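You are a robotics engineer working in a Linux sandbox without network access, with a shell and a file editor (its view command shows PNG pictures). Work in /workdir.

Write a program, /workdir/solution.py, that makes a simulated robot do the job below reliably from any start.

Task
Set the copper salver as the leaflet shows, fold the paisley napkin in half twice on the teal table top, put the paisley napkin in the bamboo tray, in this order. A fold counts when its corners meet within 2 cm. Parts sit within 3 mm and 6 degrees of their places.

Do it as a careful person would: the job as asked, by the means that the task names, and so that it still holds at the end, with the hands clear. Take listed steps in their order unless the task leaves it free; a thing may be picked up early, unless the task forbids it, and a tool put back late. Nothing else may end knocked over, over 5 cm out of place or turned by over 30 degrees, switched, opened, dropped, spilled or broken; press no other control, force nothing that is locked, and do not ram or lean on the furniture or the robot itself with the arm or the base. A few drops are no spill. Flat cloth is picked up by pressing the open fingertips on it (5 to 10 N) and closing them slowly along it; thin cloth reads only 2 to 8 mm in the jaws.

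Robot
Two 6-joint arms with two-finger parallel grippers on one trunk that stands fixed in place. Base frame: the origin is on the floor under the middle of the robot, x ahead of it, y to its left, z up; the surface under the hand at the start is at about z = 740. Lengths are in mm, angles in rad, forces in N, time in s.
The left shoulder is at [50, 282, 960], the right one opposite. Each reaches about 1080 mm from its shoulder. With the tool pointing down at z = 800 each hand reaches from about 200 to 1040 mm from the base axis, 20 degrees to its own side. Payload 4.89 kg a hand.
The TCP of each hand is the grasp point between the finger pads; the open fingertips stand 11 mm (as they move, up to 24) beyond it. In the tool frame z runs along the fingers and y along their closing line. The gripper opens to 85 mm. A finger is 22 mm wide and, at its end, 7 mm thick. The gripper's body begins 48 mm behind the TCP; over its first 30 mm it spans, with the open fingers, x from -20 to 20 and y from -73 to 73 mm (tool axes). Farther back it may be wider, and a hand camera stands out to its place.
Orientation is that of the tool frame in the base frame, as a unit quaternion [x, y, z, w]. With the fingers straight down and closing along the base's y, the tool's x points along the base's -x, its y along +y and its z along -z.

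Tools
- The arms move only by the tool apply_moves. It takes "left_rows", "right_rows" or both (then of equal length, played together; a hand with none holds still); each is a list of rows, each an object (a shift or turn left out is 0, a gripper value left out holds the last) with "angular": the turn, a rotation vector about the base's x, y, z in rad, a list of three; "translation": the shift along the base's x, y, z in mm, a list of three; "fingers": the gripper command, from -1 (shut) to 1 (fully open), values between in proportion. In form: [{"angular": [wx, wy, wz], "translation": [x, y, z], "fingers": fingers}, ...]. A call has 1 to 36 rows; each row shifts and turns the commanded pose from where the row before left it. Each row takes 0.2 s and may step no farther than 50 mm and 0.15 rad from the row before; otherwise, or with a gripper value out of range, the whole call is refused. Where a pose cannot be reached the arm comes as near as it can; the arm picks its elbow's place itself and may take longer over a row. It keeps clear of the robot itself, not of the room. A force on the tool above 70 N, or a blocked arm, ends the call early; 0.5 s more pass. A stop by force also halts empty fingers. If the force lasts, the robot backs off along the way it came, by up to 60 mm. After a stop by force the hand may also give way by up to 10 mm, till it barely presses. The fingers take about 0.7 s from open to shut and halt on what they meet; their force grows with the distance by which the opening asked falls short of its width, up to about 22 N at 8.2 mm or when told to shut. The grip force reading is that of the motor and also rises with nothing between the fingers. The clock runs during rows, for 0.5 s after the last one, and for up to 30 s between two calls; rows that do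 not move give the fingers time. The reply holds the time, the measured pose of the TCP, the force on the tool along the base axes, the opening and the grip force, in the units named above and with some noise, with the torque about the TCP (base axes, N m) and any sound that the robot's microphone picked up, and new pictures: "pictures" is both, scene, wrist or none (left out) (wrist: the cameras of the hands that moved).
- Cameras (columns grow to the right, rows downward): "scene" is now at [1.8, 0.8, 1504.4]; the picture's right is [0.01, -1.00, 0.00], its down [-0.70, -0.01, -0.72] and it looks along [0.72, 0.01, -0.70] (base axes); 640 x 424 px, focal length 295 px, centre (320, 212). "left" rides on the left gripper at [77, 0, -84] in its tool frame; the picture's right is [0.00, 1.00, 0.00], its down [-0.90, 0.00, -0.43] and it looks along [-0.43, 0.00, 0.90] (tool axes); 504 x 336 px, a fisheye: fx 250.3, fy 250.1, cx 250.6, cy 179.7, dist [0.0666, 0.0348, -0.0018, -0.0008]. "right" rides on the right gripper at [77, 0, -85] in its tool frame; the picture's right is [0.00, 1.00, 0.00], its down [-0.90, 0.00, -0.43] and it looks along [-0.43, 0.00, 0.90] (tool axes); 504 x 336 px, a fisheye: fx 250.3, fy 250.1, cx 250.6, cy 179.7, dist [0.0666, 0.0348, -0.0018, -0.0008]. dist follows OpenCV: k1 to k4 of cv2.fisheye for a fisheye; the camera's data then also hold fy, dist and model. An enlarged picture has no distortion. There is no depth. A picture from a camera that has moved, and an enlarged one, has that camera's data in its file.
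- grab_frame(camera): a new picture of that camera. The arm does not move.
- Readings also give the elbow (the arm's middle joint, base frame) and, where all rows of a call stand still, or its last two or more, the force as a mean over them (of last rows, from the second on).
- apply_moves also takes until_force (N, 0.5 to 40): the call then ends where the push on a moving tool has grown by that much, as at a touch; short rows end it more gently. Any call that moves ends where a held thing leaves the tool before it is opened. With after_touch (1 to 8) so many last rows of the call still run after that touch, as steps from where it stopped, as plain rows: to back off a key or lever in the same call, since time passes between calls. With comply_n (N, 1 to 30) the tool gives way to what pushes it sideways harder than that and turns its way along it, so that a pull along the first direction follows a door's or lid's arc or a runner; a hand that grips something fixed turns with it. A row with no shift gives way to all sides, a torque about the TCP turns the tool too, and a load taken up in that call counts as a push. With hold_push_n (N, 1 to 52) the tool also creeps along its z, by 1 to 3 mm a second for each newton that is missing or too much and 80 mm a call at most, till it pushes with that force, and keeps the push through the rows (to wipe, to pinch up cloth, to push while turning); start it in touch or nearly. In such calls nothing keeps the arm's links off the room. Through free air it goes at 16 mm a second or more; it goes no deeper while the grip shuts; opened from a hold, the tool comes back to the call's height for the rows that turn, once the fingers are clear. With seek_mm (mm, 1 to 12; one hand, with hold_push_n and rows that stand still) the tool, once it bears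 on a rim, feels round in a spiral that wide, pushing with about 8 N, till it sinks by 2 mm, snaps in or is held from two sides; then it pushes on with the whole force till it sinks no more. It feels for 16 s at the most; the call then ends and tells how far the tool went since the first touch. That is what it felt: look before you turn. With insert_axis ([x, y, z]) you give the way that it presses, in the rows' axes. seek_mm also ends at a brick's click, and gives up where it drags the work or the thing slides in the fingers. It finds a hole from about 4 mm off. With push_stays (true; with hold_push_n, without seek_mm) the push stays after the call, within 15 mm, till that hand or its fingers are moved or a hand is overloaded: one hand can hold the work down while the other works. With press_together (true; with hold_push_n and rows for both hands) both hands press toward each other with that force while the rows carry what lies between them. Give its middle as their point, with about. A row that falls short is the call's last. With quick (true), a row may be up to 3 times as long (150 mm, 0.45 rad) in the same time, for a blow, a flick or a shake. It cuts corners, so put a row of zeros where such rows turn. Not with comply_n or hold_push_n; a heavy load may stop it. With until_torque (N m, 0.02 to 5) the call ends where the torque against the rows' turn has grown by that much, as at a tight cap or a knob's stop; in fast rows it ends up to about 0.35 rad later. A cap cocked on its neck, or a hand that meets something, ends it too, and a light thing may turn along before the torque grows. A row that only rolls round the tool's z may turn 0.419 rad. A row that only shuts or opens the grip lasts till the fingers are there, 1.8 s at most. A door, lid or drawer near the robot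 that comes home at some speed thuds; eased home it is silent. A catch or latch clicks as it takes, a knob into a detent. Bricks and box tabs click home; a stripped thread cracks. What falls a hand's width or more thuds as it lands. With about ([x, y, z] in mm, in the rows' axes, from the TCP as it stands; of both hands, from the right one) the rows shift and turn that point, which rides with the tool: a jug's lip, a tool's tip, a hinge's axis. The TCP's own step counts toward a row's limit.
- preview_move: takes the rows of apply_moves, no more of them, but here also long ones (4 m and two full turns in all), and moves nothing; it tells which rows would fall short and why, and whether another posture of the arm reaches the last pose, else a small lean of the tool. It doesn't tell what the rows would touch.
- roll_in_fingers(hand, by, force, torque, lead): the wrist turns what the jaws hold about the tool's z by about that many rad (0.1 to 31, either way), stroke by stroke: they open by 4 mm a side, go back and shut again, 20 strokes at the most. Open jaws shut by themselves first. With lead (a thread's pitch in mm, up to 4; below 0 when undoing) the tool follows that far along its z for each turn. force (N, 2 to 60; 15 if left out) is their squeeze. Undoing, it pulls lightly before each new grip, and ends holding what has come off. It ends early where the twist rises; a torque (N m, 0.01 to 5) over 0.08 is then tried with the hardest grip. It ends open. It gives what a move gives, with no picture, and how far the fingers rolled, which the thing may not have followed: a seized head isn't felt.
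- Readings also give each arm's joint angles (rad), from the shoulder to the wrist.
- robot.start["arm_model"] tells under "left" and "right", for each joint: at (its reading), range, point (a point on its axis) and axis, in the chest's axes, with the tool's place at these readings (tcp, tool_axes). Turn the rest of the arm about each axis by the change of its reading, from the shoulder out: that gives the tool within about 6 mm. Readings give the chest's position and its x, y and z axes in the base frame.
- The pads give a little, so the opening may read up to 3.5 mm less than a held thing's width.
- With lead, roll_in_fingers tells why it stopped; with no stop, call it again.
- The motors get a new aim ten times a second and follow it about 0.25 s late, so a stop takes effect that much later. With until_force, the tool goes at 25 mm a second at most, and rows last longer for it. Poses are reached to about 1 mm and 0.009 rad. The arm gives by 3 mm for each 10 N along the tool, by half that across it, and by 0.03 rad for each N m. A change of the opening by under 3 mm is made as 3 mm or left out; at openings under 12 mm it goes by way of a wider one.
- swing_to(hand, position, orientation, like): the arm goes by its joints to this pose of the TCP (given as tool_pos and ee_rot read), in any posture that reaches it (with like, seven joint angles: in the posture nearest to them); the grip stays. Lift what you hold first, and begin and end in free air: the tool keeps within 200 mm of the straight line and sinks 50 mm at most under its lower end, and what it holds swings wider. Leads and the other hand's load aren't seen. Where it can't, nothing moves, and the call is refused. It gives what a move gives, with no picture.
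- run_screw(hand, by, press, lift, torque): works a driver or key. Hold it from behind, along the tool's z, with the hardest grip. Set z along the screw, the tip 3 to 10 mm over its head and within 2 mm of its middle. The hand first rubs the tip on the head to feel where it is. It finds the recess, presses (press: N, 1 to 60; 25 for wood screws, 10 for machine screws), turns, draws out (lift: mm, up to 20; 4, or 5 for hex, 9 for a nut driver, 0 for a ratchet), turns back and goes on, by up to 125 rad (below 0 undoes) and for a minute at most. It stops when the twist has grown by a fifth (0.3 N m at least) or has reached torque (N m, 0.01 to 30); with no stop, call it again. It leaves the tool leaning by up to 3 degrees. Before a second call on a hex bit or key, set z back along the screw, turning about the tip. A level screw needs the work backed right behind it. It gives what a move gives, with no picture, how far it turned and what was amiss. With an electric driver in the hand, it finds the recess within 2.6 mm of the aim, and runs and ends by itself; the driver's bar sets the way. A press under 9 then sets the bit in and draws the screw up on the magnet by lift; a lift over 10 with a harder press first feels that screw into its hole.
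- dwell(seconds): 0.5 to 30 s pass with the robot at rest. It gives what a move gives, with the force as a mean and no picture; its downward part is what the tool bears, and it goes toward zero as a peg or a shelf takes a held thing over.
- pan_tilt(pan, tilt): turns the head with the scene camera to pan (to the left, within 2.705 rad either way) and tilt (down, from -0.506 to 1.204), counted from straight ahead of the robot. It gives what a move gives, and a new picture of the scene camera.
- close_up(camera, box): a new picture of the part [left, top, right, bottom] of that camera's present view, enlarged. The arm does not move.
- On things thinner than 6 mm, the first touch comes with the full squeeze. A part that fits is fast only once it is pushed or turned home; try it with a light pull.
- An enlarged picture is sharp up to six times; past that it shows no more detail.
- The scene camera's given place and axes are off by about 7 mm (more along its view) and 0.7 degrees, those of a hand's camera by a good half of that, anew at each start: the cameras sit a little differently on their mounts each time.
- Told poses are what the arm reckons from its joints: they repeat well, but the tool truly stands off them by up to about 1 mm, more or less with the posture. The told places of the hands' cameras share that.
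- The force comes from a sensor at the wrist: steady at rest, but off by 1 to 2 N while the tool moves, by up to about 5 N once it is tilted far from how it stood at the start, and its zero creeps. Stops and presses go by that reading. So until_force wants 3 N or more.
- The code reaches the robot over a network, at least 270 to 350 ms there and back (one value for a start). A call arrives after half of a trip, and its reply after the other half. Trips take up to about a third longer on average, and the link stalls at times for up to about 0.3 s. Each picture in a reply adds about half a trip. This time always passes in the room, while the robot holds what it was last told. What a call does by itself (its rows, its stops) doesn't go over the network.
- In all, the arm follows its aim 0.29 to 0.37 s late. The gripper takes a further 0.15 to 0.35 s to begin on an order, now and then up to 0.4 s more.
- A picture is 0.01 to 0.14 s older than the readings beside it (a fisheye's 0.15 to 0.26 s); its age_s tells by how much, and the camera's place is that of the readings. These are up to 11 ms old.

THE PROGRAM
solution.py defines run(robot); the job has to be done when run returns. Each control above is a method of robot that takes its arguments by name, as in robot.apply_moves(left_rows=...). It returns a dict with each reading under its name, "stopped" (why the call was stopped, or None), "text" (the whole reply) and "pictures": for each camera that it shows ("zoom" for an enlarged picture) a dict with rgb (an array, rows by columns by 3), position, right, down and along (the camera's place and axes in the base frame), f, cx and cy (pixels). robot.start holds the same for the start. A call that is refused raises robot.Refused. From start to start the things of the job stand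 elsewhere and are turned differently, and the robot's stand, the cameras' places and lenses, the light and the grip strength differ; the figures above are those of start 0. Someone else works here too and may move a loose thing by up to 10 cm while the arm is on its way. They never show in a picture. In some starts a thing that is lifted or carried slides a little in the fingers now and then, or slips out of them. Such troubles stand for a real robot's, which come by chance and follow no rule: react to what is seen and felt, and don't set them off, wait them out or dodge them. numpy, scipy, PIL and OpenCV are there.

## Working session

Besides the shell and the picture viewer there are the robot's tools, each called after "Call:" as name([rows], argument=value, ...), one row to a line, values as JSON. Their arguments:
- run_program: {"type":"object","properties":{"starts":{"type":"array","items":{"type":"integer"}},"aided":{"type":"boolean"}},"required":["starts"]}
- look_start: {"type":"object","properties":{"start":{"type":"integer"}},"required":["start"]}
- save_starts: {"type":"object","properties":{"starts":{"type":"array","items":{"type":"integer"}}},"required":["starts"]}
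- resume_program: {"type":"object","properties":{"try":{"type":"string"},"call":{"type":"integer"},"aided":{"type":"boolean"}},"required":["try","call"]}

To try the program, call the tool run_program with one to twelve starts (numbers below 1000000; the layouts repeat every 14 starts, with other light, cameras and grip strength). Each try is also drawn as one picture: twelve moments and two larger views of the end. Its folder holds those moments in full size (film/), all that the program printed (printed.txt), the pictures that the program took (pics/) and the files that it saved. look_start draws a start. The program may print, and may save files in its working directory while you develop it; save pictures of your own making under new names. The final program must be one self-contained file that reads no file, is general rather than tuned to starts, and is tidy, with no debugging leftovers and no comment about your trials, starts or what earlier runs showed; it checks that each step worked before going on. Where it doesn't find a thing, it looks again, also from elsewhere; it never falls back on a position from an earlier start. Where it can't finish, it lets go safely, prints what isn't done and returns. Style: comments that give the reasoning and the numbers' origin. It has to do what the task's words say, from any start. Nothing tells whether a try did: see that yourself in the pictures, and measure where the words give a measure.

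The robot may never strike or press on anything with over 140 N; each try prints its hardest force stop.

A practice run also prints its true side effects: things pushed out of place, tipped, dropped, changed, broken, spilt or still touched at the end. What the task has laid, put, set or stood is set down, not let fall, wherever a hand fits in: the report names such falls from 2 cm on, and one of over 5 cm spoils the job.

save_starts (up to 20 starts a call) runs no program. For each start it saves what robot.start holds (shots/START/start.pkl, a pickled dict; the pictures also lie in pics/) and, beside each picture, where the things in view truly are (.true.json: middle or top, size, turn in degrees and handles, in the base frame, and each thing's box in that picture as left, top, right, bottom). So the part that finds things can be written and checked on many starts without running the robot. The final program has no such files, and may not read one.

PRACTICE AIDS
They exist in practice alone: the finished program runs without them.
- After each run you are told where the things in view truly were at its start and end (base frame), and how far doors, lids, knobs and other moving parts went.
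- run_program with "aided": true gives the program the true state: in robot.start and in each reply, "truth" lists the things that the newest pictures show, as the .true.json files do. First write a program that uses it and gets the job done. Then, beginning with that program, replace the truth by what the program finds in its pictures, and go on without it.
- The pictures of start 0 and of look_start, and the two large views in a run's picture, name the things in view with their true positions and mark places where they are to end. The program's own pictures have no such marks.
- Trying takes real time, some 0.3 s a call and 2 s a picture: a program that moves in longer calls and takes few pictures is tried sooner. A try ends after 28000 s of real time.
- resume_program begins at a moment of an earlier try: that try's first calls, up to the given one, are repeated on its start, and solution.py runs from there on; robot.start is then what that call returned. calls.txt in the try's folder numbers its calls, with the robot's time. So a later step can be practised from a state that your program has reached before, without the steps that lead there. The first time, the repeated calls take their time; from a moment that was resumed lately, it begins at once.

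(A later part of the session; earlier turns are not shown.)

```bash
cd /workdir; cat src/e_tea.py
```

```text
# ---------------------------------------------------------------- the tea set: handling it

TEA = "left"                # the hand on the salver's side
CHECK = 0.33                # a rim that is there scores 0.4 to 0.85, chance alignments under 0.3


class Lost(Trouble):
    """The part left the fingers."""


def posts(parts):
    """Parts as upright cylinders to keep clear of: rows of x, y, radius and top."""
    rows = [(0, 0, 0, 0)]
    for part in parts:
        kind, slant = part.kind, np.sin(part.tilt)
        if kind is LID:
            rows += [(*part.place[:2], 29, part.place[2] + 4 + 29 * slant),
                     (*(part.place + 20 * part.axis)[:2], 9, part.place[2] + 22)]
        else:
            rows += [(*end[:2], kind.radius, part.place[2] + kind.radius * slant) for end in (part.place, part.foot)]
        if kind is HOLDER and part.handle is None:
            rows.append((*part.place[:2], HANDLE, part.place[2]))
        elif kind is HOLDER:
            end = part.place + (HANDLE - 9) * part.handle
            rows.append((*end[:2], 9, end[2] + 2))
    return np.array(rows, float)


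def gaps(points, obstacles):
    """For every point and post: the level gap between them, and how far the post's top is higher."""
    return (length(points[..., None, :2] - obstacles[:, :2]) - obstacles[:, 2],
            obstacles[:, 3] - points[..., None, 2])


class TeaSet:
    """Sets the salver, one part at a time; each is looked at before, in and after the grip."""

    def __init__(self, rig, table, salver):
        self.rig, self.table, self.salver = rig, table, salver
        self.loose = []         # parts as last seen
        self.seated = []        # (kind, offset in the salver's frame) of the parts that are in place
        self.leaflet = salver.middle[0] + 110       # its foot is 115 mm or more behind the salver's middle

    # -- where things are

    def in_place(self, kind, offset):
        """The Part as it would stand at this offset on the salver."""
        place = at(self.salver.spot(offset), TABLE + kind.seat + kind.rim)
        handle = at(heading(self.salver.yaw + HANDLE_TURN), 0) if kind is HOLDER else None
        return Part(kind, place, UP, handle)

    def others(self, part):
        return [one for one in self.loose if one is not part] + [self.in_place(*one) for one in self.seated]

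    def watch_from(self, camera, height, yaw=0.0):
        """Bring the hand camera over a place, as near to looking straight down as reach allows."""
        for lean, back in lattice([-0.3, -0.1, 0.1], [0]).tolist() + lattice([0.1], np.arange(25, 300, 25)).tolist():
            rotation = pointing_down(yaw, lean)
            place = at(camera - [back, 0], TABLE + height) - rotation @ CAMERA
            if place[0] < self.leaflet - 60 and reachable(TEA, place, rotation):
                return self.rig.travel({TEA: (place, rotation)}, width=OPEN)
        raise Trouble("no place to look from is in reach")

    def seek_salver(self, view):
        """Score and Salver from a wide search in one view."""
        grid = level_grid(self.salver.middle - 240, self.salver.middle + 240, TABLE + 8, 4)
        _, middle, yaw = best_rectangle(is_copper(view.sample(grid)), grid, 2 * SALVER_HALF)
        return fit_salver([view], Salver(middle, yaw), 18)

    def measure_salver(self):
        """From straight above, where all four edges show alike."""
        for offset in ((-20, 0), (-20, 0), (-90, 0), (-20, 0)):
            self.watch_from(self.salver.middle + offset, 265)
            view = self.rig.look(TEA)
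            score, salver = max(fit_salver([view], self.salver, 6), self.seek_salver(view), key=lambda one: one[0])
            moved = length(salver.middle - self.salver.middle)
            if score > 0.25:
                self.salver = salver
            if score > 0.45 and moved < 25:
                return view
        raise Trouble("the salver was not found")

    def salver_has_moved(self):
        """With a part in the jaws half of the edge is hidden: too little to measure it by, but
        enough to notice that someone has put the salver elsewhere."""
        view = self.rig.look(TEA)
        score, _ = fit_salver([view], self.salver, 6)
        wide_score, wide = self.seek_salver(view) if score < 0.25 else (0, None)
        return wide_score > max(score + 0.1, 0.3) and length(wide.middle - self.salver.middle) > 20

    def survey(self):
        """Find the salver and all loose parts, from further places while some are missing."""
        wanted = {kind: count - sum(one is kind for one, _ in self.seated) for kind, count in KINDS.items()}
        views = [self.measure_salver()]
        middle = self.salver.middle
        low = np.array([self.table.near - 90, middle[1] - 300])
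        high = np.array([middle[0] + 150, self.table.left + 60])
        for offsets in ([(-80, 190), (-170, 130), (-150, -40)], [(-230, -90), (-240, 190), (-30, 230), (-30, 20)]):
            for offset in offsets:
                self.watch_from(middle + offset, 330)
                views.append(self.rig.look(TEA))
            self.loose = []
            found = [(score, kind, place, view) for kind in KINDS if wanted[kind]
                     for score, place, view in round_things(views, kind, low, high)]
            for score, kind, place, view in sorted(found, key=lambda one: -one[0]):
                if score > 0.28 and self.missing(wanted, kind) and self.is_free(place):
                    self.loose.append(Part(kind, place, UP, find_handle(view, place, UP) if kind is HOLDER else None))
            if not any(self.missing(wanted, kind) for kind in KINDS):
                return
        for kind in KINDS:          # what is still missing may lean on something
            found = [one for view in views for one in round_things([view], kind, low, high, 1.5)
                     ] if self.missing(wanted, kind) else []
            tried = []
            for _, place, _ in sorted(found, key=lambda one: -one[0]):
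                if self.missing(wanted, kind) and len(tried) < 4 and self.is_free(place) \
                        and all(length(place - other) > 25 for other in tried):
                    tried.append(place)
                    part = self.examine(kind, place)
                    self.loose += [part] if part and self.is_free(part.place) else []

    def missing(self, wanted, kind):
        return sum(part.kind is kind for part in self.loose) < wanted[kind]

    def is_free(self, place):
        """Two rims cannot be nearer than 50 mm, unless one part sits on the other."""
        return all(length((place - part.place)[:2]) > 44 for part in self.others(None))

    def examine(self, kind, guess):
        """The full pose of a part near a guess, from two sides; None if it is not there."""
        views = []
        for offset in ((-15, 0), (-50, 60), (-50, -60)):
            self.watch_from(guess[:2] + offset, max(225, guess[2] - TABLE + 170))
            views.append(self.rig.look_closely(TEA, guess, 75))
        circles = round_things(views[:1], kind, guess[:2] - 60, guess[:2] + 60, 1.5)
        starts = [views[0].point(views[0].pixel(place), guess[2]) for _, place, _ in circles[:2]] or [guess]
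        fits = [fit_leaning(kind, views[1:], start, 6) for start in starts]
        # Upright on the table, on the salver's floor or in its seat is far likelier than leaning.
        for height in {0, 4, kind.seat}:
            for start in starts:
                start = views[0].point(views[0].pixel(start), TABLE + height + kind.rim)
                score, part = fit_standing(kind, views[1:], start, 6)
                fits.append((score + 0.03, part))
        score, part = max(fits, key=lambda one: one[0])
        if score < CHECK + 0.03 or not any(looks_like(kind, view, part.place, part.axis) for view in views):
            return None
        if kind is HOLDER:
            handles = [find_handle(view, part.place, part.axis) for view in views]
            part.handle = next((one for one in handles if one is not None), None)
        return part

    # -- planning

    def clearance(self, places, rotations, width, obstacles):
        """The least gap between the gripper and its surroundings in each pose; -99 out of reach."""
        points = places[..., None, :] + gripper_points(width) @ np.swapaxes(rotations, -1, -2)
        level, under = gaps(points, obstacles)
        room = np.maximum(level, -under).min((-1, -2))
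        floor = TABLE + 12 * (self.salver.distance(points[..., :2]) < 3)
        room = np.minimum(room, 5 * (points[..., 2] - floor).min(-1))
        room = np.minimum(room, (self.leaflet + 0.25 * (points[..., 2] - TABLE) - points[..., 0]).min(-1))
        return np.where(reachable(TEA, places, rotations) & reachable(TEA, places + 75 * UP, rotations), room, -99)

    def plan_grip(self, part, goal):
        """The tool's orientations for taking a part and for setting it down at the goal.

        The wrist may lean about the closing line, which adds reach and keeps the pads upright.
        Room round the fingers counts most; then little turning and little lean.
        """
        kind, obstacles = part.kind, posts(self.others(part))
        yaws = np.linspace(-np.pi, np.pi, 72, endpoint=False)
        tipped = leaning(part.axis)
        take, put = part.foot + kind.grip * part.axis, goal.foot + kind.grip * UP
        best = (-np.inf, None, None)
        for lean in (0.0, 0.15, 0.3, 0.45, 0.6):
            first = np.array([pointing_down(yaw, lean) for yaw in yaws])
            second, pairs = first, lattice(range(72), range(72))
            cost = 1.0 * abs(wrapped(yaws[pairs[:, 1]] - self.salver.yaw))
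            if kind is HOLDER:      # the handle settles the turn, and must stay clear of the fingers
                handle = bearing(tipped.T @ part.handle)
                second, pairs = turn([0, 0, bearing(goal.handle) - handle]) @ first, np.tile(np.arange(72), (2, 1)).T
                askew = np.arcsin(abs(np.sin(yaws - handle)))
                cost = np.where(askew < 0.75, 8 * askew, 200)
            first = tipped @ first
            taking = self.clearance(take, first, kind.width + 16, obstacles)[pairs[:, 0]]
            putting = self.clearance(put, second, kind.width + 14, obstacles)[pairs[:, 1]]
            swing = abs(roll_of(TEA, take, first)[pairs[:, 0]] - roll_of(TEA, put, second)[pairs[:, 1]])
            worth = np.minimum(taking, 14) + np.minimum(putting, 8) - 1.5 * swing - 12 * lean - cost
            worth += 5 * np.minimum(np.minimum(taking, putting), 0)
            i, j = pairs[worth.argmax()]
            best = max(best, (worth.max(), first[i], second[j]), key=lambda one: one[0])
        if best[0] < -60:
            raise Trouble(f"there is no room or no reach to handle the {kind.name}")
        return best[1:]

    def plan_carry(self, part, goal, last):
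        """Poses that carry the held part to over its goal, with the tool ending in orientation last.

        A part may slide down in the fingers by as much as they overlap it, so it is carried
        that much higher than whatever lies on the way. A fall does less harm from low down, so of
        several curves over the table the lowest and shortest is taken.
        """
        rig, kind = self.rig, part.kind
        start, first = rig.place(TEA), rig.rotation(TEA)
        overlap = kind.top - kind.grip + fingertip(kind.width)
        rim = np.array([at(spot, 0) for spot in kind.radius * heading(np.arange(12) * np.pi / 6)] + [np.zeros(3)])
        body = part.foot - overlap * part.axis + rim @ leaning(part.axis).T
        if kind is HOLDER:
            body = np.vstack([body, part.foot + (17 - overlap) * part.axis + HANDLE * part.handle])
        shape = np.vstack([gripper_points(kind.width), (body - start) @ first])
        end = goal.foot - last @ first.T @ (part.foot - start)
        ends = rig.legs(TEA, [(end, last)])
        share = np.linspace(0, 1, 3 + int(max(length(end - start) / 15, length(np.diff(ends[:, 3:], axis=0)[0]) / 0.12)))
        turns = np.array([turn(one[3:6]) @ pointing_down(one[6]) for one in np.linspace(*ends, len(share))])
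        obstacles, share = posts(self.others(part)), share[:, None]
        best = (np.inf, None)
        for bend in lattice(steps(240, 60), steps(240, 60)) * min(1.0, length((end - start)[:2]) / 150):
            track = start[:2] + share * (end - start)[:2] + 2 * share * (1 - share) * bend
            points = np.c_[track, np.zeros(len(track))][:, None] + shape @ np.swapaxes(turns, 1, 2)
            level, under = gaps(points, obstacles)
            height = np.maximum(np.where(level < 9, under, 0).max((1, 2)), TABLE + 12 - points[..., 2].min(1)) + 3
            height = ndimage.maximum_filter1d(height, 3)
            places = np.c_[track, height]
            brink = np.maximum(self.table.near + 60 - track[:, 0], track[:, 1] - self.table.left + 60)
            stray = np.maximum(self.salver.middle[1] - 150 - track[:, 1], points[..., 0].max(1) - self.leaflet)
            cost = height - TABLE - kind.grip + 3 * np.maximum(np.maximum(brink, stray), 0)
            cost = (cost + 1000 * ~reachable(TEA, places, turns)).mean() * (50 + length(np.diff(track, axis=0)).sum())
            best = min(best, (cost, places), key=lambda one: one[0])
        return list(zip(best[1], turns))

    # -- doing

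    def recheck(self, part, span):
        """Measure a part afresh from where the hand is; Trouble if it is not within span mm."""
        view = self.rig.look_closely(TEA, part.place, 56)
        score, seen = fit_standing(part.kind, [view], part.place, span, part.axis)
        if score < CHECK or not looks_like(part.kind, view, seen.place, seen.axis):
            raise Trouble(f"the {part.kind.name} is no longer where it was seen")
        part.place = seen.place
        return view

    def take(self, part, goal):
        """Grip a part; returns the orientation in which the tool is to set it down."""
        rig, kind = self.rig, part.kind
        if kind is HOLDER:
            self.watch_from(part.place[:2] - [40, 0], 225)
            view = self.recheck(part, 8)
            handle = find_handle(view, part.place, part.axis)
            part.handle = handle if handle is not None else part.handle
            if part.handle is None:
                raise Trouble("the handle of a glass holder was not seen")
        first, last = self.plan_grip(part, goal)
        rise = kind.top - kind.grip + 36        # the fingertips stop 12 mm or more over the part
        rig.travel({TEA: (at(part.place, CLEAR), first)}, width=kind.width + 16)
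        self.recheck(part, 8)
        rig.go(TEA, part.foot + (kind.grip + rise) * part.axis, first, step=20)
        view = self.recheck(part, 5)
        if kind is HOLDER and find_handle(view, part.place, part.axis, part.handle) is None:
            raise Trouble("the glass holder has been turned")
        rig.go(TEA, part.foot + (kind.grip + rise) * part.axis, first)
        row = {"translation": (-part.axis * rise / 10).tolist()}
        if rig.play({TEA: [row] * 10}, until_force=5):
            raise Trouble(f"the fingers met something on their way round the {kind.name}")
        self.recheck(part, 4)
        rig.jaws([TEA], 0)
        if abs(rig.width(TEA) - kind.width) > 5:
            raise Trouble(f"the jaws closed to {rig.width(TEA):.0f} mm, which is not the {kind.name}")
        jaws = rig.rotation(TEA)[:, 1]          # they have pushed the part to their middle
        part.place = part.place - jaws * (jaws @ (part.foot + kind.grip * part.axis - rig.place(TEA)))
        return last

    def shift_held(self, part, action):
        """Do a move with a part in the jaws, keeping track of where the part is."""
        rig = self.rig
        before, old = rig.place(TEA), rig.rotation(TEA)
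        try:
            result = action()
        finally:
            change = rig.rotation(TEA) @ old.T
            part.place, part.axis = rig.place(TEA) + change @ (part.place - before), change @ part.axis
            part.handle = None if part.handle is None else change @ part.handle
            if "left the tool" in (rig.now["stopped"] or "") or rig.width(TEA) < part.kind.width - 8:
                raise Lost(f"the {part.kind.name} slipped out of the fingers")
        return result

    def measure_held(self, part):
        """Where the part really is in the jaws; if the picture is unclear, the reckoning stands."""
        view = self.rig.look_closely(TEA, part.place - 6 * UP, 50)
        score, seen = fit_held(view, part, self.rig.rotation(TEA)[:, 1])
        if score < (0.25 if part.kind is LID else CHECK):
            return
        slid = length(seen.place - part.place) > 4
        part.place, part.axis = seen.place, seen.axis
        handle = find_handle(view, part.place, part.axis, part.handle) if part.kind is HOLDER else None
        # Closing jaws turn a holder by up to 4 degrees, and this view is no better than that.
        if handle is not None and (slid or handle @ part.handle > np.cos(np.radians(7))):
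            part.handle = handle if slid else unit(handle + part.handle)

    def align(self, part, goal, nudge):
        """Move the held part, at its present height, upright and straight over the goal."""
        change = leaning(part.axis).T if part.tilt > 0.035 else np.eye(3)
        if part.kind is HOLDER:
            change = turn([0, 0, wrapped(bearing(goal.handle) - bearing(change @ part.handle))]) @ change
        foot = part.foot if part.tilt > 0.035 else part.place - part.kind.rim * UP
        place = at(goal.foot[:2] + nudge, foot[2]) + change @ (self.rig.place(TEA) - foot)
        self.shift_held(part, lambda: self.rig.go(TEA, place, change @ self.rig.rotation(TEA), step=10))

    def carry(self, part, goal, last):
        rig = self.rig
        self.shift_held(part, lambda: rig.go(TEA, rig.place(TEA) + 12 * UP, step=10))
        way = self.plan_carry(part, goal, last)
        self.shift_held(part, lambda: rig.move({TEA: way}, step=25))

    def lower(self, part, goal, nudge=(0, 0)):
        """Lower the held part till it bears; says whether that is at the height of the goal.
        If not, it is lifted again."""
        rig = self.rig
        for _ in range(2):
            self.measure_held(part)
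            large = length((part.foot - goal.foot)[:2]) > 6 or part.tilt > 0.06
            self.align(part, goal, nudge)
            if not large:
                break
        # The deepest seat, a holder, takes a glass by 30 mm; the rings and the pot take 7 mm.
        entry = goal.foot[2] + (30 if part.kind is GLASS else 7)
        if part.foot[2] > entry + 5:
            self.shift_held(part, lambda: rig.sink(TEA, part.foot[2] - entry - 4, 4, 4))
        if not rig.now["stopped"]:
            self.shift_held(part, lambda: rig.sink(TEA, part.foot[2] - goal.foot[2] + 5, 1.2, 4))
        if part.foot[2] > goal.foot[2] + 3:
            self.measure_held(part)         # it may only have slid in the fingers
        if part.foot[2] < goal.foot[2] + 3:
            return True
        self.shift_held(part, lambda: rig.go(TEA, rig.place(TEA) + max(5, entry + 6 - part.foot[2]) * UP, step=6))
        return False

    def put(self, part, goal, last):
        """Carry the held part to its place and seat it; failing that, take it back."""
        origin, first = copy.copy(part), self.rig.rotation(TEA)
        self.carry(part, goal, last)
        # Every seat has 1.5 to 2 mm of play. If the foot stays up on its edge, feel round it.
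        for nudge in [np.zeros(2)] * 2 + list(2.2 * heading(np.radians([0, 180, 60, 240, 120, 300]))):
            if self.salver_has_moved():
                break
            if self.lower(part, goal, nudge):
                return
        if origin.tilt < 0.06 and self.salver.distance(origin.place[:2]) > 40:
            self.carry(part, origin, first)
            self.lower(part, origin)
        raise Trouble(f"the {part.kind.name} does not go into its seat")

    def let_go(self, kind):
        """Set down whatever is held, open only a little among the other parts, and rise."""
        rig = self.rig
        if rig.now[TEA + "_grip_force"] > 8 and rig.width(TEA) > 8 and not rig.now["stopped"]:
            rig.sink(TEA, rig.place(TEA)[2] - TABLE - kind.grip + 3, 2, 4)
        if rig.width(TEA) > 8:
            rig.jaws([TEA], min(OPEN, max(rig.width(TEA), kind.width + 14)))
        rig.go(TEA, at(rig.place(TEA), max(CLEAR, rig.place(TEA)[2] + 35)), step=15, strict=False)

    def inspect(self, kind, offset):
        """After letting go: (is the part well in its place, the Part as seen or None)."""
        self.measure_salver()
        goal = self.in_place(kind, offset)
        view = self.rig.look_closely(TEA, goal.place, 56)
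        score, part = fit_standing(kind, [view], goal.place, 6)
        if kind is HOLDER:
            part.handle = find_handle(view, part.place, UP)
        if score < CHECK + 0.07 or not is_seated(part, goal):
            part = self.examine(kind, goal.place)
        return part is not None and is_seated(part, goal), part

    def set_part(self, kind, ring):
        """Bring one part of a kind to a ring, or onto the part that stands there."""
        under = [offset for _, offset in self.seated if length(offset - ring) < 10]
        offset = under[0] if under else ring
        part, problem = None, None
        for _ in range(8):
            try:
                if part is None:
                    self.survey()
                    there = [one for one in self.loose if one.kind is kind]
                    if not there:
                        raise Trouble(f"no loose {kind.name} was found")
                    part = min(there, key=lambda one: length(one.place[:2] - self.salver.spot(ring)))
                try:
                    goal = self.in_place(kind, offset)
                    self.put(part, goal, self.take(part, goal))
                finally:
                    self.let_go(kind)
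                self.loose = [one for one in self.loose if one is not part]
                done, part = self.inspect(kind, offset)
                if done:
                    local = (part.place[:2] - self.salver.middle) @ level_turn(self.salver.yaw)
                    # It is within the ring's play of the middle, and the picture is good to 1 mm.
                    self.seated.append((kind, offset if under else (local + ring) / 2))
                    return
                problem = f"the {kind.name} does not sit as it should"
            except Trouble as trouble:
                part, problem = None, trouble
            print(f"Again: {problem}")
        raise Trouble(problem)

    def set_all(self):
        """In the leaflet's order; the far side of each pair first, so nothing is carried over it."""
        self.set_part(POT, POT_RING)
        self.set_part(LID, POT_RING)
        for kind in (HOLDER, GLASS):
            for ring in HOLDER_RINGS:
                self.set_part(kind, ring)


def is_seated(part, goal):
    """Inside the task's 3 mm and 6 degrees, with a margin for the measurement."""
    turned = 0.0
    if part.kind is HOLDER:
        turned = np.inf if part.handle is None else abs(wrapped(bearing(part.handle) - bearing(goal.handle)))
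    return length((part.place - goal.place)[:2]) < 2.8 and abs(part.place - goal.place)[2] < 3.5 \
        and part.tilt < np.radians(4) and turned < np.radians(3.5)
```

```bash
cd /workdir; cat src/a_head.py src/b_view.py
```

```text
"""Set the tea salver, fold the napkin twice and put it in the tray.

Lengths are in mm and angles in rad, in the robot's base frame, unless said otherwise.
"""
import copy
from dataclasses import dataclass

import cv2
import numpy as np
from scipy import ndimage
from scipy.optimize import least_squares
from scipy.spatial.transform import Rotation

TABLE = 740.0                       # height of the table top
UP = np.array([0.0, 0.0, 1.0])


class Trouble(Exception):
    """A step did not come off; the text says what was seen or felt."""


# ---------------------------------------------------------------- geometry

def turn(vector):
    """Rotation matrix (or matrices) of a rotation vector."""
    return Rotation.from_rotvec(vector).as_matrix()


def level_turn(angle):
    return turn([0, 0, angle])[:2, :2]


def turn_between(first, second):
    """Rotation vector that takes one orientation into another."""
    return Rotation.from_matrix(second @ first.T).as_rotvec()


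def pointing_down(yaw=0.0, lean=0.0):
    """Tool orientation. At yaw 0 the jaws close along y and the camera is on the robot's
    side; a lean turns the fingertips away from the camera, about the closing line."""
    return turn([0, 0, yaw]) @ turn([0, -lean, 0]) @ np.diag([-1.0, 1.0, -1.0])


def lean_of(axis):
    """Rotation vector of the least turn that takes the vertical into this axis."""
    normal = np.cross(UP, axis)
    return normal / (length(normal) + 1e-12) * np.arctan2(length(normal), axis[2])


def leaning(axis):
    return turn(lean_of(axis))


def heading(angle):
    return np.stack([np.cos(angle), np.sin(angle)], -1)


def bearing(vector):
    return np.arctan2(vector[..., 1], vector[..., 0])


def wrapped(angle):
    return (angle + np.pi) % (2 * np.pi) - np.pi


def length(vector):
    return np.linalg.norm(vector, axis=-1)


def unit(vector):
    return vector / length(vector)[..., None]


def at(place, height):
    return np.array([place[0], place[1], height], float)


def steps(half, step):
    """Evenly spaced values from -half to half, with zero among them."""
    count = int(round(half / step))
    return np.arange(-count, count + 1) * step


def lattice(*axes):
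    return np.stack(np.meshgrid(*axes, indexing="ij"), -1).reshape(-1, len(axes))


# ---------------------------------------------------------------- pictures

class View:
    """A picture with its camera; it maps between pixels and the base frame."""

    def __init__(self, picture, tool=np.eye(3), error=np.zeros(6)):
        self.rgb = picture["rgb"]
        self.focal = np.array([picture["f"], picture.get("fy", picture["f"])])
        self.centre = np.array([picture["cx"], picture["cy"]], float)
        self.bend = [*picture["dist"][::-1], 1] if picture.get("dist") is not None else None
        self.tool = tool
        self.told = (np.array(picture["position"], float),
                     np.array([picture["right"], picture["down"], picture["along"]], float))
        self.correct(error)
        self._edges = {}

    def correct(self, error):
        """Apply the mounting error: a shift and a turn, both in the tool's axes."""
        self.eye = self.told[0] + self.tool @ error[:3]
        self.axes = self.told[1] @ turn(self.tool @ error[3:]).T

    def pixel(self, points):
        local = (points - self.eye) @ self.axes.T
        if self.bend is None:
            return self.centre + self.focal * local[..., :2] / np.maximum(local[..., 2:], 1e-3)
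        radius = length(local[..., :2]) + 1e-9
        angle = np.arctan2(radius, local[..., 2])
        scale = angle * np.polyval(self.bend, angle ** 2) / radius
        return self.centre + self.focal * local[..., :2] * scale[..., None]

    def point(self, pixels, height):
        """Where the rays through these pixels meet a level plane."""
        flat = (pixels - self.centre) / self.focal
        depth = np.ones_like(flat[..., :1])
        if self.bend is not None:
            radius = length(flat)[..., None] + 1e-9
            angle = radius
            for _ in range(15):
                angle = (angle + radius / np.polyval(self.bend, angle ** 2)) / 2
            depth = radius / np.tan(angle)
        ray = np.concatenate([flat, depth], -1) @ self.axes
        return self.eye + ray * (height - self.eye[2]) / ray[..., 2:]

    def shows(self, points, margin=2):
        pixels = self.pixel(points)
        size = np.array(self.rgb.shape[1::-1])
        return ((pixels > margin) & (pixels < size - 1 - margin)).all(-1)

    def sample(self, points, image=None):
        return look_up(self.rgb if image is None else image, self.pixel(points))

    def recoloured(self, image):
        """The same view with another image in place of the picture."""
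        other = copy.copy(self)
        other.rgb, other._edges = image, {}
        return other

    def edges(self, near, blur):
        """The picture's edge field, blurred by so many mm at the distance of a point."""
        sigma = max(0.7, round(blur * self.focal[0] / length(near - self.eye) * 4) / 4)
        if sigma not in self._edges:
            self._edges[sigma] = edge_field(self.rgb, sigma)
        return self._edges[sigma]


def look_up(image, pixels):
    """Bilinear values of an image at pixels of any shape; zero outside it."""
    count = pixels.size // 2
    grid = np.zeros((-(-count // 1024) * 1024, 2), np.float32)      # remap wants a 2-D map
    grid[:count] = np.clip(pixels.reshape(-1, 2), -9, 9999)
    values = cv2.remap(image, grid.reshape(-1, 1024, 2), None, cv2.INTER_LINEAR)
    values = values.reshape(len(grid), -1)[:count].astype(np.float32)
    return values.reshape(pixels.shape[:-1] + image.shape[2:])


def level_grid(low, high, height, step=1.0):
    """Points of a level rectangle; the first index runs along x and the second along y."""
    xs, ys = (np.arange(low[i], high[i] + step / 2, step) for i in (0, 1))
    return np.stack(np.broadcast_arrays(xs[:, None], ys[None, :], float(height)), -1)


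def edge_field(rgb, sigma):
    """Colour edges as (cos 2a, sin 2a) of their normal a, near 1 long on a clear edge.

    The doubled angle ignores which side is brighter, and dividing by the contrast round
    about makes teal on teal count as much as white on black. The floor in the divisor,
    a step of about 3 % in brightness, keeps the grain from counting.
    """
    image = cv2.GaussianBlur(np.log(rgb.astype(np.float32) + 20), (0, 0), sigma)
    across, down = (cv2.Sobel(image, -1, *order) * (sigma / 8) for order in ((1, 0), (0, 1)))
    xx, yy, xy = (across ** 2).sum(-1), (down ** 2).sum(-1), (across * down).sum(-1)
    size = np.sqrt(xx + yy) + 1e-6
    standing_out = size / (cv2.GaussianBlur(size, (0, 0), 3 * sigma) + 0.006)
    weight = np.tanh(np.maximum(standing_out - 0.6, 0))
    return np.dstack([xx - yy, 2 * xy]) * (weight / size ** 2)[..., None]


def contrast(rgb, first, second):
    """How much one colour channel outweighs another, whatever the brightness."""
    first, second = (np.asarray(rgb, np.float32)[..., channel] for channel in (first, second))
    return (first - second) / (first + second + 10)


def coolness(rgb):
    """About +0.25 on the teal table, 0 on grey and white, below -0.3 on gold and copper."""
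    return contrast(rgb, 2, 0)


def redness(rgb):
    """About -0.25 on the teal table, 0 on cream and on the floor, over 0.3 on red and copper."""
    return contrast(rgb, 0, 1)


def blueness(rgb):
    """About 0.03 on the teal table, 0.15 on the blue print, -0.06 on cream and -0.2 on bamboo."""
    return contrast(rgb, 2, 1)


class Outline:
    """The visible edges of a thing, as points with their tangents in its own frame."""

    def __init__(self, circles=(), lines=()):
        """Circles are (x, y, z, radius, side); side +1 or -1 keeps only the half towards or
        away from the camera, for an edge that the thing itself hides elsewhere."""
        rows = []
        for x, y, z, radius, side in circles:
            for c, s in heading(np.linspace(0, 2 * np.pi, 24 + int(radius), endpoint=False)):
                rows.append([x + radius * c, y + radius * s, z, -s, c, 0, side * c, side * s, 0])
        for start, end in np.array(lines, float).reshape(-1, 2, 3):
            for point in np.linspace(start, end, 2 + int(length(end - start) / 4)):
                rows.append([*point, *unit(end - start), 0, 0, 0])
        self.points, self.tangents, self.facing = np.split(np.array(rows), 3, axis=1)

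    def match(self, views, places, turns, blur):
        """For each pose, how well the outline lies on the pictures' edges (0 to about 1)."""
        back = np.swapaxes(turns, -1, -2)
        points = places[:, None] + self.points @ back
        total = 0
        for view in views:
            pixels = view.pixel(points)
            du, dv = np.moveaxis(unit(view.pixel(points + 0.1 * self.tangents @ back) - pixels + 1e-9), -1, 0)
            field = look_up(view.edges(places.mean(0), blur), pixels)
            along = field[..., 0] * (dv * dv - du * du) - field[..., 1] * 2 * du * dv
            seen = ((self.facing @ back) * (view.eye - points)).sum(-1) >= 0
            total = total + (along * seen).sum(-1) / np.maximum(seen.sum(-1), 0.7 * seen.shape[-1])
        return total / len(views)

    def fit(self, views, place, rotation, freedoms, grain=1.0, keep=4):
        """Search round a pose for the best match; the freedoms come from shift and pivot.
        The best few poses of the full lattice, whose step is about grain mm, are each refined
        by a pattern search, since rims give side peaks one wall thickness apart."""
        ways, halves, step, costs = (np.array(column, float) for column in zip(*freedoms))

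        def poses(amounts):
            moves = amounts @ ways
            return place + moves[:, :3], turn(moves[:, 3:]) @ rotation

        def scores(amounts, blur):
            matches = [self.match(views, *poses(chunk), blur)
                       for chunk in np.array_split(amounts, 1 + len(amounts) // 1000)]
            return np.concatenate(matches) - abs(amounts) @ costs

        axes = list(map(steps, halves, step))
        amounts = lattice(*axes)
        coarse = scores(amounts, 0.7 * grain).reshape([len(axis) for axis in axes])
        peaks = np.where(coarse == ndimage.maximum_filter(coarse, 3), coarse, -1).ravel()
        pattern = lattice(*[[0, -1, 1]] * len(step)) * step
        best = (-1, None)
        for amount in amounts[np.argsort(-peaks)[:keep]]:
            for fineness in (0.5 * grain, 0.3, 0.1):
                for _ in range(12):
                    nearby = amount + pattern * fineness / grain
                    tried = scores(nearby, max(fineness, 0.3))
                    amount = nearby[tried.argmax()]
                    if tried.argmax() == 0:
                        break
            best = max(best, (tried.max(), amount), key=lambda pair: pair[0])
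        places, turns = poses(best[1][None])
        return float(self.match(views, places, turns, 0.3)[0]), places[0], turns[0]


def shift(direction, half, step=1.0, cost=0.0):
    """A freedom to move by up to half mm either way; cost is the score it forfeits per mm."""
    return (*direction, 0, 0, 0), half, step, cost


def pivot(axis, half, step, cost=0.0):
    """The same for a turn, in rad."""
    return (0, 0, 0, *axis), half, step, cost


def best_rectangle(share, grid, size, band=None):
    """Where a rectangle of this size covers most of a mask and leaves least of it just outside:
    score (1 at best), middle and yaw. With a band, only so broad a frame of it counts."""
    step = grid[1, 0, 0] - grid[0, 0, 0]
    axis = steps(length(np.array(size)) / 2 + 25, step)
    spots = lattice(axis, axis)
    best = (-1, None, None)
    for yaw in np.radians(np.arange(-45, 45, 3)):
        beyond = (abs(spots @ level_turn(yaw)) - np.array(size) / 2).max(-1)
        inside, outside = (beyond < 0) & (beyond > -(band or 1e9)), (beyond > 4) & (beyond < 22)
        kernel = (inside / inside.sum() - outside / outside.sum()).reshape(len(axis), -1)
        score = cv2.filter2D(share.astype(np.float32), -1, kernel, borderType=cv2.BORDER_CONSTANT)
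        peak = np.unravel_index(score.argmax(), score.shape)
        best = max(best, (float(score[peak]), grid[peak][:2], yaw), key=lambda one: one[0])
    return best


def mounting_error(views, middle, half):
    """The hand camera's error on its mount, from several views of the flat napkin.

    Patches of the print are matched between the views; the error is that shift and turn
    of the camera for which all rays to one patch meet in one point of the table.
    """
    grid = level_grid(middle - half, middle + half, TABLE + 1, 0.5)
    flats = []
    for view in views:
        grey = cv2.GaussianBlur(view.sample(grid).mean(-1), (0, 0), 1.5)
        flats.append(grey / (cv2.GaussianBlur(grey, (0, 0), 15) + 5))
    patch, roam = 24, 50            # half a 24 mm patch, sought within 25 mm (in half mm)
    reach = patch + roam
    inner = np.zeros(grid.shape[:2], np.uint8)
    inner[reach:-reach, reach:-reach] = 1
    corners = cv2.goodFeaturesToTrack(flats[0], 120, 0.05, 16, mask=inner)
    found = []
    for number, (col, row) in enumerate([] if corners is None else corners[:, 0].astype(int)):
        wanted = flats[0][row - patch:row + patch + 1, col - patch:col + patch + 1]
        for index, (view, flat) in enumerate(zip(views, flats)):
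            likeness = cv2.matchTemplate(flat[row - reach:row + reach + 1, col - reach:col + reach + 1],
                                         wanted, cv2.TM_CCOEFF_NORMED)
            i, j = np.unravel_index(likeness.argmax(), likeness.shape)
            if likeness[i, j] > 0.88 and 0 < i < 2 * roam and 0 < j < 2 * roam:
                offset = [k - roam + (a - c) / (2 * (a - 2 * b + c) - 1e-9) for k, (a, b, c)
                          in ((i, likeness[i - 1:i + 2, j]), (j, likeness[i, j - 1:j + 2]))]
                found.append([index, number, *view.pixel(grid[row, col] + at(offset, 0) / 2)])
    found = np.array(found).reshape(-1, 4)
    which, patches = found[:, :2].astype(int).T
    if np.bincount(which, minlength=len(views)).min() < 10:
        raise Trouble("too little of the napkin's print was seen to calibrate a hand camera")

    def misses(error):
        points = np.zeros((len(found), 2))
        for index, view in enumerate(views):
            view.correct(error)
            points[which == index] = view.point(found[which == index, 2:], TABLE + 1)[:, :2]
        means = np.stack([np.bincount(patches, column) for column in points.T], -1)
        return (points - means[patches] / np.bincount(patches)[patches, None]).ravel()

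    result = least_squares(misses, np.zeros(6), loss="soft_l1", f_scale=0.3,
                           x_scale=[1, 1, 1, 0.005, 0.005, 0.005])
    # The mounts are told to within some 4 mm and half a degree; far more is a false fit.
    if np.median(abs(result.fun)) > 0.5 or length(result.x[:3]) > 16 or length(result.x[3:]) > 0.04:
        raise Trouble("the views of the napkin do not agree")
    return result.x
```

```bash
cd /workdir; cat src/c_find.py; cat dev/show.py dev/multi.py dev/rp.py
```

```text
# ---------------------------------------------------------------- the tea set: what it looks like

@dataclass(frozen=True, eq=False)
class Kind:
    """A sort of part; its frame has the origin in the middle of the rim (a lid's: of the disc)."""
    name: str
    radius: float       # of the rim
    rim: float          # height of the rim over the foot
    top: float          # height of the highest point over the foot
    seat: float         # height of the foot over the table once the part is in its place
    grip: float         # height of the TCP over the foot when the part is held
    width: float        # between the jaws
    outline: Outline


# Sizes measured in rectified close-ups. Each grip lets the fingertips overlap the part by
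# 14 mm (knob) to 30 mm, and keeps them above the salver's edge or the holder's rim.
POT = Kind("sugar pot", 29, 40, 40, 4, 34, 58, Outline([(0, 0, 0, 29, 0), (0, 0, 0, 26.9, 0)]))
LID = Kind("lid", 29, 10, 31, 37, 41, 16, Outline([(0, 0, 0, 29, 0), (0, 0, 19, 8, 0)]))
HOLDER = Kind("glass holder", 25.8, 40, 40, 4, 35, 51, Outline([(0, 0, 0, 25.8, 0), (0, 0, 0, 23.8, 0)]))
GLASS = Kind("glass", 27, 80, 80, 14, 72, 53,
             Outline([(0, 0, 0, 27, 0), (0, 0, 0, 24.9, 0), (0, 0, -3.7, 26.6, 1), (0, 0, -3.3, 24.8, -1)]))
KINDS = {POT: 1, LID: 1, HOLDER: 2, GLASS: 2}       # and how many there are of each
HANDLE = 44.0                                       # a holder's handle ends this far from its axis

# The salver's frame: x towards the single far ring, z = 0 on the table. Its edge is a bead
# 11 mm up; the rings stand 10 mm up. The leaflet puts the pot in the far ring and the
# holders in the two near ones, with their handles to the right.
SALVER_HALF = np.array([80.0, 95.0])
POT_RING = np.array([36.0, 0.0])
HOLDER_RINGS = np.array([[-32.0, -45.0], [-32.0, 45.0]])
HANDLE_TURN = -np.pi / 2
SALVER = Outline(lines=[((side * 79.7, -76, 10.5), (side * 79.7, 76, 10.5)) for side in (-1, 1)]
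                 + [((-61, side * 94.7, 10.5), (61, side * 94.7, 10.5)) for side in (-1, 1)])


@dataclass(eq=False)
class Part:
    kind: Kind
    place: np.ndarray               # middle of the rim
    axis: np.ndarray                # unit vector from the foot to the rim
    handle: np.ndarray = None       # a holder's: unit vector from the axis to the handle

    @property
    def foot(self):
        return self.place - self.kind.rim * self.axis

    @property
    def tilt(self):
        return float(np.arccos(np.clip(self.axis[2], -1, 1)))


@dataclass
class Salver:
    middle: np.ndarray
    yaw: float

    def spot(self, offset):
        return self.middle + np.asarray(offset) @ level_turn(self.yaw).T

    def distance(self, places):
        """From its edge; zero on it."""
        local = (places - self.middle) @ level_turn(self.yaw)
        return length(np.maximum(abs(local) - SALVER_HALF, 0))


def is_copper(rgb):
    """Copper is a deep orange; the bamboo and the gold rims have far more green in them."""
    return (coolness(rgb) < -0.3) & (rgb[..., 1] < 0.68 * rgb[..., 0].astype(float))


def looks_like(kind, view, place, axis=UP):
    """Tell the round things apart by their colours, inside the rim and on it."""
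    def ring(radii):
        spots = heading(np.linspace(0, 2 * np.pi, 48, endpoint=False))[:, None] * np.array(radii)[:, None]
        return coolness(view.sample(place + spots @ leaning(axis)[:, :2].T))

    low, middle, high = np.percentile(ring(np.arange(3, kind.radius - 5, 2)), [15, 50, 85])
    rim = ring(kind.radius - np.array([0.5, 1.0, 1.5]))
    if kind is POT:         # white sugar in a teal rim
        return -0.3 < low < 0.12 and np.median(rim.max(-1)) > 0.15
    if kind is LID:         # teal all over
        return middle > 0.15 and np.median(rim.max(-1)) > 0.12
    if kind is HOLDER:      # bare metal
        return middle > -0.35 and high < 0.15 and np.median(rim) < 0.15
    gold = np.median(rim.min(-1))
    return gold < min(0.05, middle - 0.1) or (gold < -0.2 and middle > -0.55)


def round_things(views, kind, low, high, slack=0.0):
    """Circles of a kind's rim in a rectangle, at the height of a part that stands on the table:
    (score, place, clearest view), best first. Slack, in mm, admits parts that lean."""
    grid = level_grid(low, high, TABLE + kind.rim + 4 * slack)
    axis = steps(kind.radius + 6, 1.0)
    spots = lattice(axis, axis)
    radii = [kind.radius] if kind is LID else [kind.radius + 0.2, kind.radius - 2.3]
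    ring = sum(np.exp(-0.5 * ((length(spots) - radius) / (0.6 + slack / 2)) ** 2) for radius in radii)
    kernels = (heading(2 * bearing(spots[:, ::-1])) * ring[:, None] / ring.sum()).reshape(len(axis), -1, 2)
    maps = []
    for view in views:
        field = edge_field(view.sample(grid), 0.8 + slack / 2) * view.shows(grid, 4)[..., None]
        score = sum(cv2.filter2D(field[..., i], -1, kernels[..., i]) for i in (0, 1))
        maps.append(ndimage.maximum_filter(score, 3))
    # Views must agree on a circle, which tells its height; but the fingers or a glass may
    # hide it in some, so the best two decide. They may differ by 2 mm from the arm's own error.
    score = cv2.GaussianBlur(np.sort(maps, 0)[-2:].mean(0), (0, 0), 0.7)
    rows, cols = np.nonzero((score == ndimage.maximum_filter(score, 15)) & (score > 0.18))
    found = []
    for i, j in zip(rows, cols):
        clearest = np.argsort([-one[i, j] for one in maps])[:2]        # glare may spoil the colours in one
        fitting = [views[index] for index in clearest if looks_like(kind, views[index], grid[i, j])]
        if fitting:
            found.append((float(score[i, j]) - 0.04 * (len(clearest) - len(fitting)), grid[i, j], fitting[0]))
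    return sorted(found, key=lambda one: -one[0])


def find_handle(view, place, axis, expected=None):
    """The direction of a holder's handle: a grey wire, 4 mm thick, that leaves the rim
    2 mm under its top and runs level for 14 mm. None if no direction stands out."""
    frame = leaning(axis)
    angles = np.radians(np.arange(0, 360, 0.5))
    out, aside = (heading(angles + quarter) @ frame[:, :2].T for quarter in (0, np.pi / 2))
    wire = place - 2 * axis + out[:, None] * np.arange(28.5, 40)[:, None]

    def greyness(offset):
        return np.exp(-(coolness(view.sample(wire + offset * aside[:, None])) / 0.14) ** 2).mean(-1)

    score = (greyness(-0.8) + greyness(0.8)) / 2 - np.maximum(greyness(-6), greyness(6)) / 2
    flanks = Outline(lines=[((28, side, -2), (39, side, -2)) for side in (-1.9, 1.9)])
    score += flanks.match([view], np.tile(place, (len(angles), 1)), frame @ turn(angles[:, None] * UP), 0.4)
    score = ndimage.gaussian_filter1d(score, 3, mode="wrap")
    if expected is not None:
        score[out @ expected < np.cos(0.45)] = 0
    best = score.argmax()
    rival = score[abs(wrapped(angles - angles[best])) > 0.4].max()
    return out[best] if score[best] > max(0.55, rival + 0.15) else None


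def fit_standing(kind, views, guess, span, axis=UP):
    """Score and Part for a rim at the guessed height and lean, within span mm of the guess."""
    freedoms = [shift((1, 0, 0), span), shift((0, 1, 0), span)]
    score, place, _ = kind.outline.fit(views, guess, leaning(axis), freedoms)
    return score, Part(kind, place, axis)


def fit_leaning(kind, views, guess, span):
    """Score and Part for a rim that may lean by 30 degrees. It takes views from two sides:
    one view of a circle fits two leans equally well."""
    freedoms = [shift((1, 0, 0), span, 2), shift((0, 1, 0), span, 2), shift(UP, 9, 3),
                pivot((1, 0, 0), 0.45, 0.15), pivot((0, 1, 0), 0.45, 0.15)]
    score, place, rotation = kind.outline.fit(views, guess, np.eye(3), freedoms, grain=2, keep=10)
    return score, Part(kind, place, rotation[:, 2])


def fit_held(view, expected, jaws):
    """Score and Part for a part in the jaws. The flat pads leave it free to slide between
    them, down by as much as they overlap it, and to swing about their closing line; of the
    lid they hide too much to tell a swing. Weight pulls it straight down, so the rest is
    believed only if the picture is much the clearer for it."""
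    kind = expected.kind
    depth = 8 if kind is LID else 16
    freedoms = [shift(np.cross(jaws, UP), 7, cost=0.025), shift(UP, depth + 2), shift(jaws, 1, cost=0.04)]
    if kind is not LID:
        freedoms.append(pivot(jaws, 0.24, 0.08, cost=0.3))
    score, place, rotation = kind.outline.fit([view], expected.place - (depth - 3) * UP, leaning(expected.axis), freedoms)
    return score, Part(kind, place, rotation[:, 2])


def fit_salver(views, guess, span):
    """Score and Salver, by its outer edge: the rings' shine changes with the view, while
    copper against teal is plain from everywhere."""
    plain = [view.recoloured(100 + 200 * np.clip(coolness(view.rgb), -0.45, 0.1)[..., None].repeat(2, -1))
             for view in views]
    grain = max(1.0, span / 6)
    freedoms = [shift((1, 0, 0), span, grain), shift((0, 1, 0), span, grain), pivot(UP, span / 120, grain / 80)]
    score, place, rotation = SALVER.fit(plain, at(guess.middle, TABLE), turn([0, 0, guess.yaw]),
                                        freedoms, grain=grain, keep=2)
    return score, Salver(place[:2], float(bearing(rotation[:, 0])))

# usage: show.py RUNDIR n1 n2 ... -> m0.png (pictures of those calls from log.pkl)
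import sys,pickle,cv2,numpy as np
L=pickle.load(open(sys.argv[1]+'/log.pkl','rb')); want=[int(a) for a in sys.argv[2:]]
ims=[]
for e in L:
    if e['n'] in want:
        im=np.ascontiguousarray(e['pic']['rgb'][...,::-1]); h=420; im=cv2.resize(im,(im.shape[1]*h//im.shape[0],h),interpolation=cv2.INTER_AREA)
        cv2.putText(im,e['tag'],(3,15),0,0.5,(0,255,255),1); ims.append(im)
rows=[];cur=[]
for im in ims:
    if sum(i.shape[1] for i in cur)+im.shape[1]>1700: rows.append(cur);cur=[]
    cur.append(im)
rows.append(cur); W=max(sum(i.shape[1] for i in r) for r in rows)
cv2.imwrite('/workdir/m0.png',np.vstack([np.pad(np.hstack(r),((0,0),(0,W-sum(i.shape[1] for i in r)),(0,0))) for r in rows]))
# usage: multi.py RUNNO regex cols width -> m0.png
import sys,pickle,cv2,glob,re,numpy as np
ims=[];w=int(sys.argv[4])
for d in sorted(glob.glob('/workdir/runs/%03d_start*'%int(sys.argv[1])),key=lambda d:int(d.split('start')[1])):
    for e in pickle.load(open(d+'/log.pkl','rb')):
        if re.search(sys.argv[2],d.split('_')[-1]+' '+e['tag']+' '+e['cam']):
            im=np.ascontiguousarray(e['pic']['rgb'][...,::-1]); h=w*2//3
            k=min(w/im.shape[1],h/im.shape[0]); im=cv2.resize(im,None,fx=k,fy=k,interpolation=cv2.INTER_AREA)[:h,:w]
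            im=np.pad(im,((0,h-im.shape[0]),(0,w-im.shape[1]),(0,0)))
            cv2.putText(im,d.split('start')[-1]+' '+e['tag'].split('/')[-1].split(' ')[-1]+' '+str(e.get('n','')),(3,14),0,0.5,(0,255,255),1); ims.append(im)
c=int(sys.argv[3]); ims+=[ims[0]*0]*(-len(ims)%c)
cv2.imwrite('/workdir/m0.png',np.vstack([np.hstack(ims[i:i+c]) for i in range(0,len(ims),c)]))
# offline helpers for logs of the real program
import pickle,numpy as np,cv2,glob,time
for f in sorted(glob.glob('/workdir/src/*.py')): exec(open(f).read())
def log(run): return pickle.load(open('/workdir/runs/%s/log.pkl'%run,'rb'))
def entry(L,n): return [e for e in L if e['n']==n][0]
def rot(e,hand): return Rotation.from_quat(e['state'][hand+'_ee_rot']).as_matrix()
def view(e): return View(e['pic']) if e['cam']=='scene' else View(e['pic'],rot(e,e['cam']),e['err'])
```

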